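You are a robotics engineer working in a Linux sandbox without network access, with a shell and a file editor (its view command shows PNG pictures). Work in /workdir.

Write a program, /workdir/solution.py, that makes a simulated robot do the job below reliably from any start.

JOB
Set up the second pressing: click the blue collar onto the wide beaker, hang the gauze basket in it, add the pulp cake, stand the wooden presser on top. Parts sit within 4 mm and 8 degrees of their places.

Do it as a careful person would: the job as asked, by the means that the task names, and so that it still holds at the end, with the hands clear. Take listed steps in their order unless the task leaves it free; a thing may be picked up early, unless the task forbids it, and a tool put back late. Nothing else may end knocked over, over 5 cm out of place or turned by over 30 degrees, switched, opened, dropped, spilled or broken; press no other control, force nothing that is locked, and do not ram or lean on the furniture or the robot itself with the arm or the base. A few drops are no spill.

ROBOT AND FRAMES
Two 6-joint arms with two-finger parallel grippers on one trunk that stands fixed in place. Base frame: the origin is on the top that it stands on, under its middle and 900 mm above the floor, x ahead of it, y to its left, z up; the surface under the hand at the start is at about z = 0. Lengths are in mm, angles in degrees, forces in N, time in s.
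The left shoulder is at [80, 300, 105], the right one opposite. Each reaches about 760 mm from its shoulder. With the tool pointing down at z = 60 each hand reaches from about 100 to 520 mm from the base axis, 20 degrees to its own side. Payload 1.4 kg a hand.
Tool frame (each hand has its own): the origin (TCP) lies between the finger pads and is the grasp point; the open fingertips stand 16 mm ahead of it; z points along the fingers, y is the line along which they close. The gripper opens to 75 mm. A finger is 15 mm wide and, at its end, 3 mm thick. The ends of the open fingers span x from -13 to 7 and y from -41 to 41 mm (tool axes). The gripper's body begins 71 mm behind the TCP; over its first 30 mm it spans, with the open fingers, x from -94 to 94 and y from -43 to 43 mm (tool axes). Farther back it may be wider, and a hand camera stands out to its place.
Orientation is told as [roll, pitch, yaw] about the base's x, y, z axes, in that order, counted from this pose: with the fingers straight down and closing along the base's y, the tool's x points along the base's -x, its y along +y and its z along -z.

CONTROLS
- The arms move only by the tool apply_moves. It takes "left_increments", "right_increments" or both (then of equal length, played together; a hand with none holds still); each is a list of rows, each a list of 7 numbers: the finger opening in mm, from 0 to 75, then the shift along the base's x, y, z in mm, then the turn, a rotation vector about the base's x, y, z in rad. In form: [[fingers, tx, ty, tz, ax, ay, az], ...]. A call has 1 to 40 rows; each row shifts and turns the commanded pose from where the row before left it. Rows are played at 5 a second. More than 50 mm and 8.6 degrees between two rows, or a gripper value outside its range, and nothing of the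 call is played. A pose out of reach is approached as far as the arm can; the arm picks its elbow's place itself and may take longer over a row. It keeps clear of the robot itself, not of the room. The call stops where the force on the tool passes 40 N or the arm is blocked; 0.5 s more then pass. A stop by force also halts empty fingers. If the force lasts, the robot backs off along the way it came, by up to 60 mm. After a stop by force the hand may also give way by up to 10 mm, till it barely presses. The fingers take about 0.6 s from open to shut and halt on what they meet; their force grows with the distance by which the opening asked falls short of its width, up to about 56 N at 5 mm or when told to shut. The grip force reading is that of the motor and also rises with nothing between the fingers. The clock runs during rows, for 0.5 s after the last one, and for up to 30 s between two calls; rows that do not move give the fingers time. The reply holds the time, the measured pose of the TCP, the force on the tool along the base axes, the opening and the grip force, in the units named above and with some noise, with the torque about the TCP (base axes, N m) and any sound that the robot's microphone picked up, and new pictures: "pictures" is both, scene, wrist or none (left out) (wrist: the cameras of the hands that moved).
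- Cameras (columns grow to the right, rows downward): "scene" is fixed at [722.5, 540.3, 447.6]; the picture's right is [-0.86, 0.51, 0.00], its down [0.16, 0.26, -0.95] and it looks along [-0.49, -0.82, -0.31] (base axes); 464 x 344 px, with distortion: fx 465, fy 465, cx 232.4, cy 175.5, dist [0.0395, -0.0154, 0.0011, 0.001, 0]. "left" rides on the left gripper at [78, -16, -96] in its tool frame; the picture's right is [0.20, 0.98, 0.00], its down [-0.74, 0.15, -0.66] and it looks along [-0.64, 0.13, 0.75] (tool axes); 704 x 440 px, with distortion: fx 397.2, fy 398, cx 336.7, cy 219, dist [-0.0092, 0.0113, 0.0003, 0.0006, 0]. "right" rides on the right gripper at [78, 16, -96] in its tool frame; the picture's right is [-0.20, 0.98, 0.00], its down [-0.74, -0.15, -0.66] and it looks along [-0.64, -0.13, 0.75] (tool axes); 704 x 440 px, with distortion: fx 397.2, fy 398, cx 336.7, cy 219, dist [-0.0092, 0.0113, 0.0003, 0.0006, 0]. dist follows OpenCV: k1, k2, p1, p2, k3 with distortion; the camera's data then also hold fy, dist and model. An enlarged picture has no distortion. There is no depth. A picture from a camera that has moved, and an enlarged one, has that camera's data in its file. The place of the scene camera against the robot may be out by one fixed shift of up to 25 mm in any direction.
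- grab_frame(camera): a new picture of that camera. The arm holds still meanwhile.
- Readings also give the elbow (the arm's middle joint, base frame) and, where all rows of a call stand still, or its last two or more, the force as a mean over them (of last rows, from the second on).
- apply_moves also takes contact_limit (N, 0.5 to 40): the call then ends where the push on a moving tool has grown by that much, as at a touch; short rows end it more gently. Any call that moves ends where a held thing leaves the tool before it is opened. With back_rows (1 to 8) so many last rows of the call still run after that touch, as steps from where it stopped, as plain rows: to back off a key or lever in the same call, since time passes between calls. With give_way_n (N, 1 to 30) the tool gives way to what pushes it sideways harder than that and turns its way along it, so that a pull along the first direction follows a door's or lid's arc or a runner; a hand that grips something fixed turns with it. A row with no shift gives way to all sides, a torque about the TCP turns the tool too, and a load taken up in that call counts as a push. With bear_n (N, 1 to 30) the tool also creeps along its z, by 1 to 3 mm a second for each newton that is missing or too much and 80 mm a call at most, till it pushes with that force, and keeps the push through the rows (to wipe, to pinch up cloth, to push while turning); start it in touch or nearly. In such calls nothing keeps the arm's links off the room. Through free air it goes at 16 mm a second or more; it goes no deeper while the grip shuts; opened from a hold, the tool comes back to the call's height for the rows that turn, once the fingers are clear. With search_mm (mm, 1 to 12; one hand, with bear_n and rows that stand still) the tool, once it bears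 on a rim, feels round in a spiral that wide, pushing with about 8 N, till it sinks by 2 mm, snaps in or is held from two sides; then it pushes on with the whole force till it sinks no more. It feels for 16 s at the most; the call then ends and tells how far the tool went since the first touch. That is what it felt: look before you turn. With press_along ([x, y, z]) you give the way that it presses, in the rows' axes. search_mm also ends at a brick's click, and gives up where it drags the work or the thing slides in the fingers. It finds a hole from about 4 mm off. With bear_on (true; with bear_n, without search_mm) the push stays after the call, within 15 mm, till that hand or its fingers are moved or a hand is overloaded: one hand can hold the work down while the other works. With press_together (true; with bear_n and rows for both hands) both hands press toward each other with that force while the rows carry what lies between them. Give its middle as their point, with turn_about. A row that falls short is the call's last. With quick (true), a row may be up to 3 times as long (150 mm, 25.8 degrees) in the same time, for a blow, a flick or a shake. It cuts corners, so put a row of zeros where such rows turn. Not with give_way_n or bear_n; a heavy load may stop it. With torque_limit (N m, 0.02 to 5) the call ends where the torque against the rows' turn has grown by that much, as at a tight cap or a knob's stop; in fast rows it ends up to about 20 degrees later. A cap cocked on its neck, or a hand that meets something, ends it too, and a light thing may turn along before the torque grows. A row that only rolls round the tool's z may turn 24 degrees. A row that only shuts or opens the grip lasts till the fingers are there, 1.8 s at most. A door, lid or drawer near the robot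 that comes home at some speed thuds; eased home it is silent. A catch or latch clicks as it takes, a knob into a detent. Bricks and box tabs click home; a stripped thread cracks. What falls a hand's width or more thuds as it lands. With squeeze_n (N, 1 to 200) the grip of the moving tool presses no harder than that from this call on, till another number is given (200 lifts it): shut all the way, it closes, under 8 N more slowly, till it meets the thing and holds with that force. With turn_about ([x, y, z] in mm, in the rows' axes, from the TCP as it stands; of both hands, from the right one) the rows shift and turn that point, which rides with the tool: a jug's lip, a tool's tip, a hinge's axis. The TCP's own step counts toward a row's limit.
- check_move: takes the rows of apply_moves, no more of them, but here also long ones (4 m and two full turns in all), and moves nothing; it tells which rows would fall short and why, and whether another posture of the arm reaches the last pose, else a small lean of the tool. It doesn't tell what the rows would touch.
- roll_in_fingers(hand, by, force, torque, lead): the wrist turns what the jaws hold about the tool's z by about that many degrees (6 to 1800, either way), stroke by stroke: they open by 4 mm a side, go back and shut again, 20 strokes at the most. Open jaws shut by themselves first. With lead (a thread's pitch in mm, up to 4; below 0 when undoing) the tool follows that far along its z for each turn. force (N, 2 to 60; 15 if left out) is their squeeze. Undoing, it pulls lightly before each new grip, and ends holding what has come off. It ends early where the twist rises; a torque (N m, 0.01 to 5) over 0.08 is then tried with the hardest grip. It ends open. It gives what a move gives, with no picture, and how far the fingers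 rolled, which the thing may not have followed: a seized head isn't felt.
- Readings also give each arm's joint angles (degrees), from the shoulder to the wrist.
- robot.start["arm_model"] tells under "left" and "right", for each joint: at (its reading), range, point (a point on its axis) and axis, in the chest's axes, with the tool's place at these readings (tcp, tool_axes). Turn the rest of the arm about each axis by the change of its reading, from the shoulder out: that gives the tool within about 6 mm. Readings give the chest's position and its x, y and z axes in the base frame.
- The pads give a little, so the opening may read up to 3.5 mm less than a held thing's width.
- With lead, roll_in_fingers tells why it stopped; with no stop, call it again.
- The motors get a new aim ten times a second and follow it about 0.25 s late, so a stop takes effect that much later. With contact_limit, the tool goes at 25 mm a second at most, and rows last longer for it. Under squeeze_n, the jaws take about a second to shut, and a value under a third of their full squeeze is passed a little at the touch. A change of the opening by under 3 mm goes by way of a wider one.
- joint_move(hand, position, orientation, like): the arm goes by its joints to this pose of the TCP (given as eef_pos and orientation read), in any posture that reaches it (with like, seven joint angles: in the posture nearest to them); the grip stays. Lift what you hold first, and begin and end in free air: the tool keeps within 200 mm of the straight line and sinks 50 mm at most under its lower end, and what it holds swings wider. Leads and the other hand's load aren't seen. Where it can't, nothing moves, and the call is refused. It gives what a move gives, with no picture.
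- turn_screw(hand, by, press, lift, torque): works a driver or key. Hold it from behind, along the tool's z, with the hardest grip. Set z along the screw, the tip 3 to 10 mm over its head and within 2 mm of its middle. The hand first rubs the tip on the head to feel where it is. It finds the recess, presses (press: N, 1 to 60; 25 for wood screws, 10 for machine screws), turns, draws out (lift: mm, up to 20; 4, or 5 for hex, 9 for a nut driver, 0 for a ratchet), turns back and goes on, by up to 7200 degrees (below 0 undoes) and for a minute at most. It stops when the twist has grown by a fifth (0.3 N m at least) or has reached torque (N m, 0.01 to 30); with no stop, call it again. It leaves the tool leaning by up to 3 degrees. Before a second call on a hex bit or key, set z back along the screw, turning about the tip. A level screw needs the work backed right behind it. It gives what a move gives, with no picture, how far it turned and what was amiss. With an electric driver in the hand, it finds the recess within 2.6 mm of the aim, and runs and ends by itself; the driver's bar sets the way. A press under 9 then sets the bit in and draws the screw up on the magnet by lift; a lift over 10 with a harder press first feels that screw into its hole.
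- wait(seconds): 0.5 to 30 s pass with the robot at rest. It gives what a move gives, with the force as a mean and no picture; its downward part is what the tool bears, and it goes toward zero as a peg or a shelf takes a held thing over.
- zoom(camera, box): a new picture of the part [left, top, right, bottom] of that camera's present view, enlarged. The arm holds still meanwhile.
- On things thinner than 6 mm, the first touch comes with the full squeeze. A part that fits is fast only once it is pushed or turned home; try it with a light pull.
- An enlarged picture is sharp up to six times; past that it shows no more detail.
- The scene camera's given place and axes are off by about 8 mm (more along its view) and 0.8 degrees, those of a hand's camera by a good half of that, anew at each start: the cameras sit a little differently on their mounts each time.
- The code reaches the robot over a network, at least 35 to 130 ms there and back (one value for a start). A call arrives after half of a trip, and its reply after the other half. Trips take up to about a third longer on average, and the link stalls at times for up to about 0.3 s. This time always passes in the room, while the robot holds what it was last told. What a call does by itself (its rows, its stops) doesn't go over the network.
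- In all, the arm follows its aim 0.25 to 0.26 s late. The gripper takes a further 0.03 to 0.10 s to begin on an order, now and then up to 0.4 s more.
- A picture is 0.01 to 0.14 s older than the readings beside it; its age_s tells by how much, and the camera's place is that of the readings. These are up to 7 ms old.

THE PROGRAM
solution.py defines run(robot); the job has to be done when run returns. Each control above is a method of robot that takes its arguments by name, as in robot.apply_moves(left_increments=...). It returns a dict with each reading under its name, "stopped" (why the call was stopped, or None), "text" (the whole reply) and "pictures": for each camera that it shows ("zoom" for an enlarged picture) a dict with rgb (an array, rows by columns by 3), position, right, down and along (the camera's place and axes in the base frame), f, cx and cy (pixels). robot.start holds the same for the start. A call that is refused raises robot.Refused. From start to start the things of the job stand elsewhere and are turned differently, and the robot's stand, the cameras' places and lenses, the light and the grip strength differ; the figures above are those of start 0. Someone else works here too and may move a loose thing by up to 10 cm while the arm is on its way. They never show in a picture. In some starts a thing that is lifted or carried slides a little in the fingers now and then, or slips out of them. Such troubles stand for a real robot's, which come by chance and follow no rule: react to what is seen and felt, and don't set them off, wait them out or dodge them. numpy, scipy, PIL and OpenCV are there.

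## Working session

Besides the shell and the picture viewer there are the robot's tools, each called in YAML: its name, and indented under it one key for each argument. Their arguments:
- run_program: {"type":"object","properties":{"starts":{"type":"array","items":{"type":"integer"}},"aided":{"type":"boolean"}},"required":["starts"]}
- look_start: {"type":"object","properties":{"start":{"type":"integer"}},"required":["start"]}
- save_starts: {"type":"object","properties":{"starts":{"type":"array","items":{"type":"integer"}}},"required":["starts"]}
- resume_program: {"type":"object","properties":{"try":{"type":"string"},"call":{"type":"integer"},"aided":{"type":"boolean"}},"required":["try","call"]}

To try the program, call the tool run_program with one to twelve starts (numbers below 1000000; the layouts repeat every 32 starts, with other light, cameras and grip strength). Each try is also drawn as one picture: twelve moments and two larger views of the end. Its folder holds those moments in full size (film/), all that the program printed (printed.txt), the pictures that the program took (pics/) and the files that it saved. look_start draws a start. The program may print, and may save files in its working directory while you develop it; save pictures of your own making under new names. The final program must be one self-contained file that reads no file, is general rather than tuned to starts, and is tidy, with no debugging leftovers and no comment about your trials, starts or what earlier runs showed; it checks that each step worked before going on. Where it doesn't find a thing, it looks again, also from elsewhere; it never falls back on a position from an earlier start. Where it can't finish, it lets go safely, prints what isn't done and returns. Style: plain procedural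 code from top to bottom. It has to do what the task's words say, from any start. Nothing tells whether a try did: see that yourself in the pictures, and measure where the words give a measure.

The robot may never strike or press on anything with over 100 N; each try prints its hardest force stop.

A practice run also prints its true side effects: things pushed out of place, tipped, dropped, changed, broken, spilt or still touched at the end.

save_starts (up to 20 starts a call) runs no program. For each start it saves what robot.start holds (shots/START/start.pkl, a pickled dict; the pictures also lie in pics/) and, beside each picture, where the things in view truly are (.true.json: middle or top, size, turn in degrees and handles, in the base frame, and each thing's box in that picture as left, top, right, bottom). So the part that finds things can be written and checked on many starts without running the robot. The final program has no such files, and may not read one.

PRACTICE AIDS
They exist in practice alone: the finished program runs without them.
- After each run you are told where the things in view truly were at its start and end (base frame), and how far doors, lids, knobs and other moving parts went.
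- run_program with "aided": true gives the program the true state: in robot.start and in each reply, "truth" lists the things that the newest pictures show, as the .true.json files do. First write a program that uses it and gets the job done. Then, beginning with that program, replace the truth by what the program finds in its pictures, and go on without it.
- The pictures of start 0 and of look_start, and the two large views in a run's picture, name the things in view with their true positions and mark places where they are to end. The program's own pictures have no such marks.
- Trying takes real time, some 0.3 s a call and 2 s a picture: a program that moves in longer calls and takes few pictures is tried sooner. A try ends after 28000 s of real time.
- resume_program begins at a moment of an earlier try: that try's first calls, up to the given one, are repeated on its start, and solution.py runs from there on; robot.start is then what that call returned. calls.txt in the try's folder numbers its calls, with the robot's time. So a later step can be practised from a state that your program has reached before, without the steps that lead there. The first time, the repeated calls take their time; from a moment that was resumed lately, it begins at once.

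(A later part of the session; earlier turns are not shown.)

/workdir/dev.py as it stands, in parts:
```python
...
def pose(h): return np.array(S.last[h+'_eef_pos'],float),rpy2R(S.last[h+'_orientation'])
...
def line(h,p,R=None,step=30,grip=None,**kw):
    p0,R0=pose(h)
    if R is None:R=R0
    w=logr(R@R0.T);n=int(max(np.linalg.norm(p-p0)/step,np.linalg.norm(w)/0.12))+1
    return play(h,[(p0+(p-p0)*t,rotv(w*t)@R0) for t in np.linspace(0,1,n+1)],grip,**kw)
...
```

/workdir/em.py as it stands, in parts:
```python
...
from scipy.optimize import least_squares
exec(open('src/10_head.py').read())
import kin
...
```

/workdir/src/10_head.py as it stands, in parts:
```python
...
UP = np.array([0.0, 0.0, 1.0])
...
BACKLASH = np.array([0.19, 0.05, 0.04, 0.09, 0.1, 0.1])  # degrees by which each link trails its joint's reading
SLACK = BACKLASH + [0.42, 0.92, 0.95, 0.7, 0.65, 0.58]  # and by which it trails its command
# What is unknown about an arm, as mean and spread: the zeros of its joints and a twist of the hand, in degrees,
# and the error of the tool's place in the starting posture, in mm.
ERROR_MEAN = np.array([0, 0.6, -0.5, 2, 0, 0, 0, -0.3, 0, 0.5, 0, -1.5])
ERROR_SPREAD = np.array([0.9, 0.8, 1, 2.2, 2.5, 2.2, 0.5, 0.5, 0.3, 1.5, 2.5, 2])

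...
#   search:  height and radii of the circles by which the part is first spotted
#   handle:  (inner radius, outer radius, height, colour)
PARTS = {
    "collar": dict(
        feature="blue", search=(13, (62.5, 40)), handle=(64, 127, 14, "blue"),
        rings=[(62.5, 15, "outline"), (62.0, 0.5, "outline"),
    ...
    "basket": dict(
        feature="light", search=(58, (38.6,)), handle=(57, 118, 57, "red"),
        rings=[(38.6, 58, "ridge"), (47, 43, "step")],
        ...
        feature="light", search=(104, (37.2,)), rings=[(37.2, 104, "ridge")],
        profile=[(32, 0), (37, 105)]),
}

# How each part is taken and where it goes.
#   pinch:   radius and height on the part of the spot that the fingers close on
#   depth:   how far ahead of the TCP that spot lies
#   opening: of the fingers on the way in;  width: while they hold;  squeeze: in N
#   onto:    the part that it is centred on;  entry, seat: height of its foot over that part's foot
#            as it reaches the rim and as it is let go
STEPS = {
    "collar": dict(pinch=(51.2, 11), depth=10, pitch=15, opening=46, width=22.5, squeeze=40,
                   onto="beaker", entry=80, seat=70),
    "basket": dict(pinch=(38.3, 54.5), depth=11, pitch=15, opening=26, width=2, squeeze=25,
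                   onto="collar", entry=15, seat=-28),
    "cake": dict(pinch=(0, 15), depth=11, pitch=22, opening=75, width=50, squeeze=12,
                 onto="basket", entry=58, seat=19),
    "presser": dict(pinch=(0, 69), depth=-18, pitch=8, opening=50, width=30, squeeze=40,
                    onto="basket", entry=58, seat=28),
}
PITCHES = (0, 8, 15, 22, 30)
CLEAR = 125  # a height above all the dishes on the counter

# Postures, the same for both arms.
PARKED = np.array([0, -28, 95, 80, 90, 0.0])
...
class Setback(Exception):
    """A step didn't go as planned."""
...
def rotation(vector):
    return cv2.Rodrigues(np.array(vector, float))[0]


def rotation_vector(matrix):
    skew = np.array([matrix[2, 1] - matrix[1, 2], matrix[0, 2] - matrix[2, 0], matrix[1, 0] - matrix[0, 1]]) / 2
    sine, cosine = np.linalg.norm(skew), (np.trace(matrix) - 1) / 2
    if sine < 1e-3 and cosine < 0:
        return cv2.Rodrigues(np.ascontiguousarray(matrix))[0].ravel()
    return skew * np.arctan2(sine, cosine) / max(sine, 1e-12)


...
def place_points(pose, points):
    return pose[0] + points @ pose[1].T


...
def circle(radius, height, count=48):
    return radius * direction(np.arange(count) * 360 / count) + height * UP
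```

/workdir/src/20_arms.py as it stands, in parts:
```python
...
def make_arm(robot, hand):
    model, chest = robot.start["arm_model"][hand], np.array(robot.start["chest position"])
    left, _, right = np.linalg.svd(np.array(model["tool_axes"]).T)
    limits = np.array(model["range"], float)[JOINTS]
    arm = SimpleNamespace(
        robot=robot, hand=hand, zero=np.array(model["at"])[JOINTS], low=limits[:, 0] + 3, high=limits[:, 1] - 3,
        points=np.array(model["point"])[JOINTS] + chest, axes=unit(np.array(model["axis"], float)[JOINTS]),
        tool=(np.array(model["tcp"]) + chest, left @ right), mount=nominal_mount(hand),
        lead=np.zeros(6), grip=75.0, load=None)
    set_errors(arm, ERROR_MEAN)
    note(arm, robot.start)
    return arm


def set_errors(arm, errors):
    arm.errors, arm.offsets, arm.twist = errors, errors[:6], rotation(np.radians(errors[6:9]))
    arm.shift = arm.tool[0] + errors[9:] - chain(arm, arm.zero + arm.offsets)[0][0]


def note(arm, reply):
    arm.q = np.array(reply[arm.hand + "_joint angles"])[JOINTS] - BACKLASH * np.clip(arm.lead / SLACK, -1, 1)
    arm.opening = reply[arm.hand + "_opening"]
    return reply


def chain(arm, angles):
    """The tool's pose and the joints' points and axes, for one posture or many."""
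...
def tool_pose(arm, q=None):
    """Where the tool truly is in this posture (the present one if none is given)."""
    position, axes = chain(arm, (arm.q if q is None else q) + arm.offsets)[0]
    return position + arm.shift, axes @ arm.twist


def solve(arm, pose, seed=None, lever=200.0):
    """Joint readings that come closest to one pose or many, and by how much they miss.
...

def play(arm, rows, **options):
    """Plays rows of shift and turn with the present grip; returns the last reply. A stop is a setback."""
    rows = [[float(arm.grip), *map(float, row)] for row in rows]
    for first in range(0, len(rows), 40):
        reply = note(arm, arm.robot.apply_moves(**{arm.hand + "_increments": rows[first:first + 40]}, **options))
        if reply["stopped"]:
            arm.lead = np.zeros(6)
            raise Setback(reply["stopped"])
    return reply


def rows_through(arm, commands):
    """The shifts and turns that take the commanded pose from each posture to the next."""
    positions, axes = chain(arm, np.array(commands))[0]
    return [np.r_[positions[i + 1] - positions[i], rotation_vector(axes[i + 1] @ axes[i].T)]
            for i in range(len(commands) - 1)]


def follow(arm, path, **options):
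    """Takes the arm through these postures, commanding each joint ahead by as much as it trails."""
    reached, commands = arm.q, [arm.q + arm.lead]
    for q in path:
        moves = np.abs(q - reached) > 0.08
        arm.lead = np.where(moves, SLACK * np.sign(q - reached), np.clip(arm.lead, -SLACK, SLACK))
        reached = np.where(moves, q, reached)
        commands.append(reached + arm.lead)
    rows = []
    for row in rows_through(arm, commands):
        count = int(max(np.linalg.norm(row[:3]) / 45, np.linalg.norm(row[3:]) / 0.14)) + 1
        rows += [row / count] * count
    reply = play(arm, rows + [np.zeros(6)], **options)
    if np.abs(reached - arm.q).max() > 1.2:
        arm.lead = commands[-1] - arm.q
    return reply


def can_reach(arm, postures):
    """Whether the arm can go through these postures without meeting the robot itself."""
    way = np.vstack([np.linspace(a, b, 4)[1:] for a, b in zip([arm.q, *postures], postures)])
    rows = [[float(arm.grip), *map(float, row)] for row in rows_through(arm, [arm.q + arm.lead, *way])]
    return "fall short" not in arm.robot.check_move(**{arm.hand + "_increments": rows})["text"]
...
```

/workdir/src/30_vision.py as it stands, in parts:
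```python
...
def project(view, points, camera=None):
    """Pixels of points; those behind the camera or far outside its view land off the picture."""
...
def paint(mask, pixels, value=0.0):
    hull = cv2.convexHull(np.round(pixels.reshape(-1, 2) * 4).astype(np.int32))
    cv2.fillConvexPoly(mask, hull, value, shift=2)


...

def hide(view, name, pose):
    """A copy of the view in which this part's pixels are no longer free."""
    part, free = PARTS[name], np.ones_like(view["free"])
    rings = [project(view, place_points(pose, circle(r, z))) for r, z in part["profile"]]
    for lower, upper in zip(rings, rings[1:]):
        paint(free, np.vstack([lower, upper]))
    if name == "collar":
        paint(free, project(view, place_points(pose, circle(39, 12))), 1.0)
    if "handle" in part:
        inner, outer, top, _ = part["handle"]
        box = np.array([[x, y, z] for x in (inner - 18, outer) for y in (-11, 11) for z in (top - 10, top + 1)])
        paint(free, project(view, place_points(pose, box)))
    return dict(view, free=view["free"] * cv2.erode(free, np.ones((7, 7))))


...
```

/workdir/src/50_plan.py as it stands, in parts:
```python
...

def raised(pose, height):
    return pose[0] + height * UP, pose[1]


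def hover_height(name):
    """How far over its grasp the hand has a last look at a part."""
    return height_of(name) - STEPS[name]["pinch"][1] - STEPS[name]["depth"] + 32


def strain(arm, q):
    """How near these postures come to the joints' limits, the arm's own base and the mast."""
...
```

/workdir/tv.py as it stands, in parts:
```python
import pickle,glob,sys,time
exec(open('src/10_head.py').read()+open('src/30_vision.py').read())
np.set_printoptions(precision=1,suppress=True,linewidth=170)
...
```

View /workdir/v/a.png

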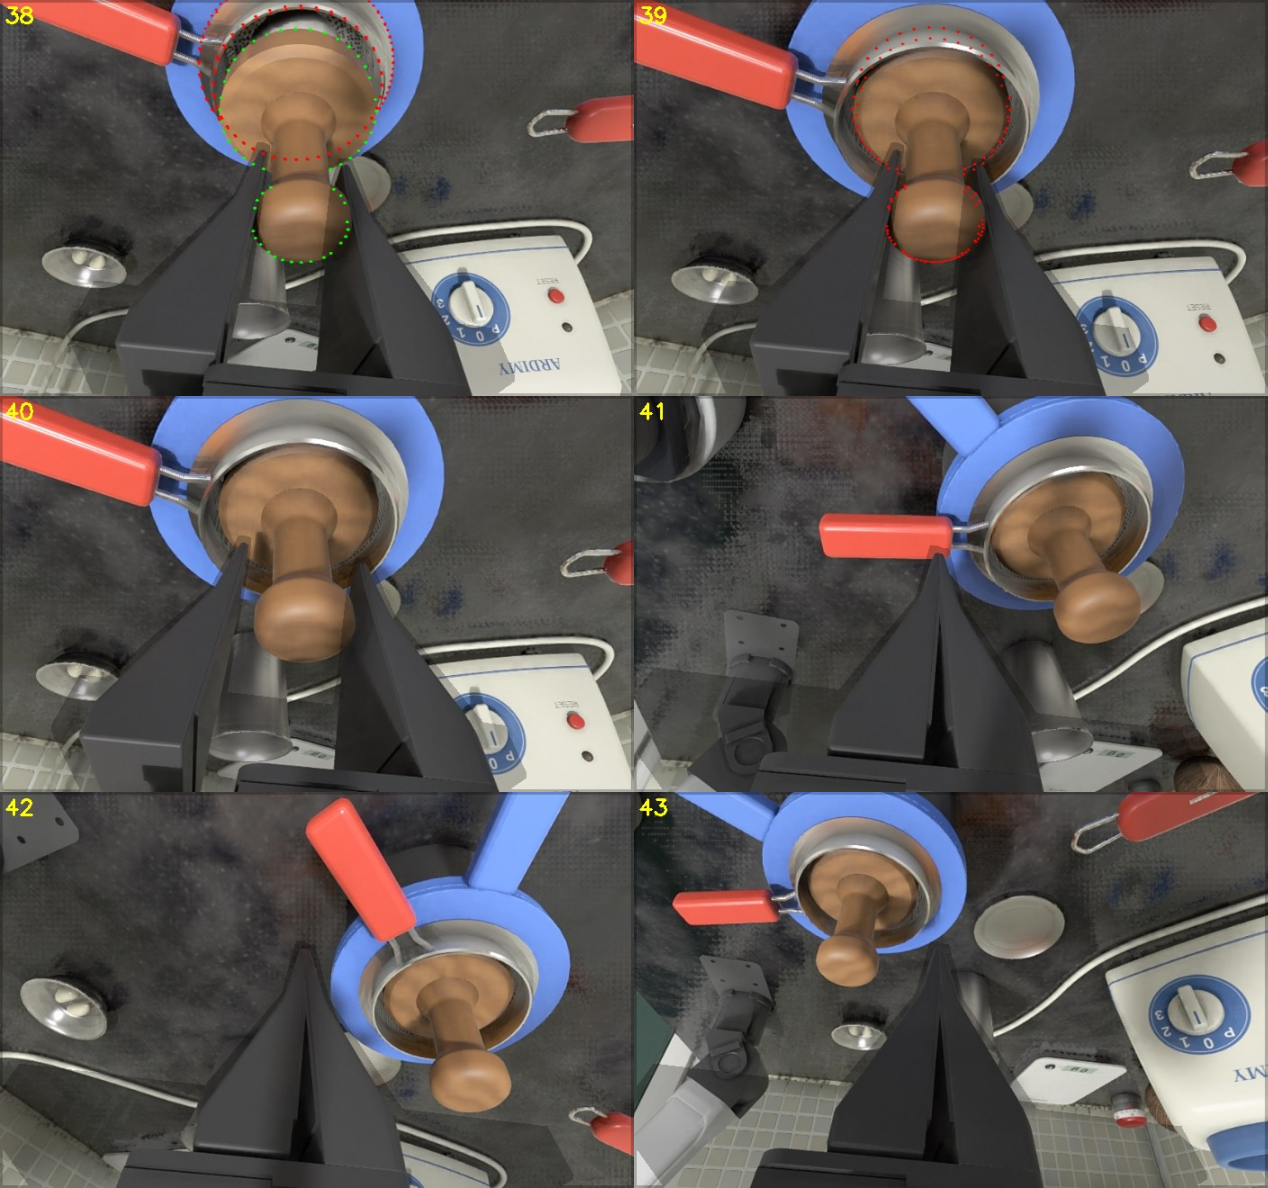

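```bash
cd /workdir && rm -rf src_old2 && cp -r src src_old2 && python3 - <<'E'
import re
p='src/10_head.py';s=open(p).read()
s=s.replace("SLACK = BACKLASH + [0.42, 0.92, 0.95, 0.7, 0.65, 0.58]","SLACK = BACKLASH + [0.27, 0.9, 0.82, 0.65, 0.55, 0.5]")
s=s.replace("ERROR_MEAN = np.array([0, 0.6, -0.5, 2, 0, 0, 0, -0.3, 0, 0.5, 0, -1.5])","ERROR_MEAN = np.array([0, 0.6, -0.5, 2, 0, 0.5, 0, -0.3, 0, 0.5, 0, -1.5])")
s=s.replace("ERROR_SPREAD = np.array([0.9, 0.8, 1, 2.2, 2.5, 2.2, 0.5, 0.5, 0.3, 1.5, 2.5, 2])","ERROR_SPREAD = np.array([0.85, 0.7, 0.7, 2.2, 2.5, 2.1, 0.45, 0.45, 0.3, 1.5, 2, 1.7])")
s=s.replace('''#   handle:  (inner radius, outer radius, height, colour)
''','''#   handle:  (inner radius, outer radius, height, colour)
#   mouth:   (radius, height) of the opening through which other parts show
''')
s=s.replace('''handle=(64, 127, 14, "blue"),''','''handle=(64, 127, 14, "blue"), mouth=(39, 12),''')
s=s.replace('''handle=(57, 118, 57, "red"),''','''handle=(57, 118, 57, "red"), mouth=(37, 58),''')
s=s.replace('''        profile=[(32, 0), (37, 105)]),
}''','''        profile=[(32, 0), (37, 105)]),
    "pot": dict(
        feature="light", search=(100, (100,)), handle=(130, 250, 108, "red"), rings=[(100, 99.5, "outline")],
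        profile=[(85, 0), (88, 96), (100, 99.5)]),
}
CLUTTER = ("tumbler", "pot")  # the tall things that stand near the work; the pot carries a strainer with a long handle''')
a=s.index("# How each part is taken");b=s.index("PITCHES =")
s=s[:a]+'''# How each part is taken and where it goes.
#   pinch:   radius and height on the part of the spot that the fingers close on
#   depth:   how far ahead of the TCP that spot lies;  pitch: the best lean of the fingers
#   opening: of the fingers on the way in;  width: the least and the most while they hold;  squeeze: in N
#   onto:    the part that it is centred on
#   entry, seat: height of its foot over that part's foot as it reaches the rim and when it is home
STEPS = {
    "collar": dict(pinch=(51.2, 10), depth=10, pitch=15, opening=46, width=(16, 28), squeeze=40,
                   onto="beaker", entry=80, seat=70),
    "basket": dict(pinch=(38.3, 54), depth=11, pitch=15, opening=26, width=(0.9, 10), squeeze=25,
                   onto="collar", entry=15, seat=-25),
    "cake": dict(pinch=(0, 16), depth=11, pitch=15, opening=75, width=(42, 57), squeeze=12,
                 onto="basket", entry=58, seat=4),
    "presser": dict(pinch=(0, 69), depth=-18, pitch=8, opening=52, width=(16, 35), squeeze=40,
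                    onto="basket", entry=58, seat=30),
}
ATTEMPTS = 9
'''+s[b:]
s=s.replace("CLEAR = 125  # a height above all the dishes on the counter","CLEAR = 125  # a height above all the dishes on the counter\nLOW_DISHES = 65  # and one above the bowls and plates\nFAR_SIDE = 490  # the x from which tall appliances may stand")
s+='''def raised(pose, height):
    return pose[0] + height * UP, pose[1]


def apart(a, b):
    """The distance between two places, seen from above."""
    return np.linalg.norm((a - b)[..., :2], axis=-1)


'''
open(p,'w').write(s)

p='src/20_arms.py';s=open(p).read()
s=s.replace('''        lead=np.zeros(6), grip=75.0, load=None)
    set_errors(arm, ERROR_MEAN)
    note(arm, robot.start)
''','''        lead=np.zeros(6), grip=75.0, load=None, heard="")
    set_errors(arm, ERROR_MEAN)
    note(arm, robot.start)
    arm.command = chain(arm, arm.q)[0]
''')
s=s.replace('''    arm.opening = reply[arm.hand + "_opening"]
    return reply''','''    arm.opening = reply[arm.hand + "_opening"]
    arm.heard += "".join(line for line in reply.get("text", "").splitlines() if line.startswith("heard"))
    return reply''')
a=s.index("def play(")
s=s[:a]+'''def play(arm, rows, **options):
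    """Plays rows of shift and turn with the present grip; returns the last reply. A stop is a setback."""
    for first in range(0, len(rows), 40):
        batch = rows[first:first + 40]
        increments = [[float(arm.grip), *map(float, row)] for row in batch]
        reply = note(arm, arm.robot.apply_moves(**{arm.hand + "_increments": increments}, **options))
        if reply["stopped"]:
            arm.lead, arm.command = np.zeros(6), chain(arm, arm.q)[0]
            raise Setback(reply["stopped"])
        for row in batch:
            arm.command = arm.command[0] + row[:3], rotation(row[3:]) @ arm.command[1]
    return reply


def row_between(a, b):
    return np.r_[b[0] - a[0], rotation_vector(b[1] @ a[1].T)]


def rows_through(arm, commands):
    """The shifts and turns that take the commanded pose from each posture to the next."""
    poses = list(zip(*chain(arm, np.array(commands))[0]))
    return [row_between(a, b) for a, b in zip(poses, poses[1:])]


def shortened(rows):
    """The same move in rows that are short enough, with a still one at the end."""
    counts = [int(max(np.linalg.norm(row[:3]) / 45, np.linalg.norm(row[3:]) / 0.14)) + 1 for row in rows]
    return [row / count for row, count in zip(rows, counts) for _ in range(count)] + [np.zeros(6)]


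def relax(arm):
    """Takes the command back to where the arm is, so that it no longer pushes on anything."""
    arm.lead = np.zeros(6)
    play(arm, shortened([row_between(arm.command, chain(arm, arm.q)[0])]))


def follow(arm, path):
    """Takes the arm through these postures, commanding each joint ahead by as much as it trails."""
    start = reached = arm.q
    commands = [arm.q + arm.lead]
    for q in path:
        moves = np.abs(q - reached) > 0.08
        arm.lead = np.where(moves, SLACK * np.sign(q - reached), arm.lead)
        reached = np.where(moves, q, reached)
        commands.append(reached + arm.lead)
    play(arm, shortened(rows_through(arm, commands)))
    miss = np.abs(reached - arm.q).max()
    if miss > 3:
        relax(arm)
    elif miss < 0.6 and np.abs(reached - start).max() > 8:  # a long move that arrives leaves no push behind
        arm.command = chain(arm, arm.q + arm.lead)[0]


def can_reach(arm, postures):
    """Whether the arm can go through these postures without meeting the robot itself."""
    way = np.vstack([np.linspace(a, b, 4)[1:] for a, b in zip([arm.q, *postures], postures)])
    rows = [[float(arm.grip), *map(float, row)] for row in rows_through(arm, [arm.q + arm.lead, *way])]
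    return "fall short" not in arm.robot.check_move(**{arm.hand + "_increments": rows})["text"]


def eased(steps):
    """Shares of a move, row by row, that start and end slowly."""
    count = int(steps) + 1
    return (1 - np.cos(np.pi * np.arange(1, count + 1) / count))[:, None] / 2


def travel(arm, q):
    """Moves by the joints, for long ways above everything."""
    distance = np.linalg.norm(tool_pose(arm, q)[0] - tool_pose(arm)[0])
    follow(arm, arm.q + eased(max(distance / 24, np.abs(q - arm.q).max() / 4.5) + 1) * (q - arm.q))


def glide(arm, pose, pace=10.0, lever=200.0):
    """Moves the tool along a straight line, by about `pace` mm a row."""
    position, axes = tool_pose(arm)
    turn = rotation_vector(pose[1] @ axes.T)
    shares = eased(max(np.linalg.norm(pose[0] - position), 200 * np.linalg.norm(turn)) / pace)
    poses = position + shares * (pose[0] - position), np.array([rotation(s * turn) @ axes for s in shares])
    follow(arm, solve(arm, poses, np.tile(arm.q, (len(shares), 1)), lever)[0])


def creep(arm, point, goal, stride):
    """Lowers a point of the tool frame to the goal in short steps, each aimed anew; stops where it meets something.

    Returns the way that is left to go.
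    """
    push = 0.0
    while True:
        position, axes = tool_pose(arm)
        way = goal - position - axes @ point
        if way[2] > -1.2 or push > 4:
            return way
        aim = position + way * [1, 1, 1 / np.ceil(-way[2] / stride)]
        follow(arm, [solve(arm, (aim, axes), arm.q, 100)[0]])
        push = max(0, push + tool_pose(arm)[0][2] - aim[2] - 0.7)


def home_in(arm, point, goal):
    """Creeps to a goal in free air, and does so again from above if it arrives beside it."""
    for tolerance in (1.0, 1.2, 1.5, np.inf):
        way = creep(arm, point, goal, 5)
        if np.hypot(*way[:2]) < tolerance:
            return way
        glide(arm, (tool_pose(arm)[0] + way + 9 * UP, tool_pose(arm)[1]), 5)


def set_grip(arm, opening, squeeze=200):
    arm.grip = opening
    play(arm, np.zeros((3, 6)), squeeze_n=squeeze)


'''
open(p,'w').write(s)

p='src/30_vision.py';s=open(p).read()
s=s.replace('''def hide(view, name, pose):
    """A copy of the view in which this part's pixels are no longer free."""''','''def hide(view, name, pose, see_inside=False):
    """A copy of the view in which this part's pixels are no longer free."""''')
s=s.replace('''    if name == "collar":
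        paint(free, project(view, place_points(pose, circle(39, 12))), 1.0)''','''    if see_inside or name == "collar":
        paint(free, project(view, place_points(pose, circle(*part["mouth"]))), 1.0)''')
open(p,'w').write(s)
E
grep -n "pot" k*.py | head -5; cat pl2.py | head -60
```

```text
k7.py:11:    V,A=views_of(d);t=[v['truth'].get('steel pot') for v in V if 'steel pot' in v['truth']][-1];st=[v['truth']['strainer'] for v in V if 'strainer' in v['truth']][0];print(d,t['centre'],st['centre'],st['yaw']);t0=time.time()
import pickle,glob,numpy as np
np.set_printoptions(precision=2,suppress=True)
for f in sorted(glob.glob('runs/023*/log.pkl')):
    for hand,L in pickle.load(open(f,'rb')):
        C=np.array([l[0] for l in L]);Q=np.array([l[1] for l in L]);d=np.diff(Q,axis=0);lead=(C-Q)[1:];dc=np.diff(C,axis=0)
        o=[];s=[]
        for j in range(6):
            u=lead[(d[:,j]>.15)&(dc[:,j]>0),j];w=lead[(d[:,j]<-.15)&(dc[:,j]<0),j]
            o.append((np.mean(u)-np.mean(w))/2 if len(u) and len(w) else np.nan);s.append(np.std(np.r_[u-u.mean(),w-w.mean()]))
        print(f[9:16],hand[0],np.array(o),np.array(s))
```

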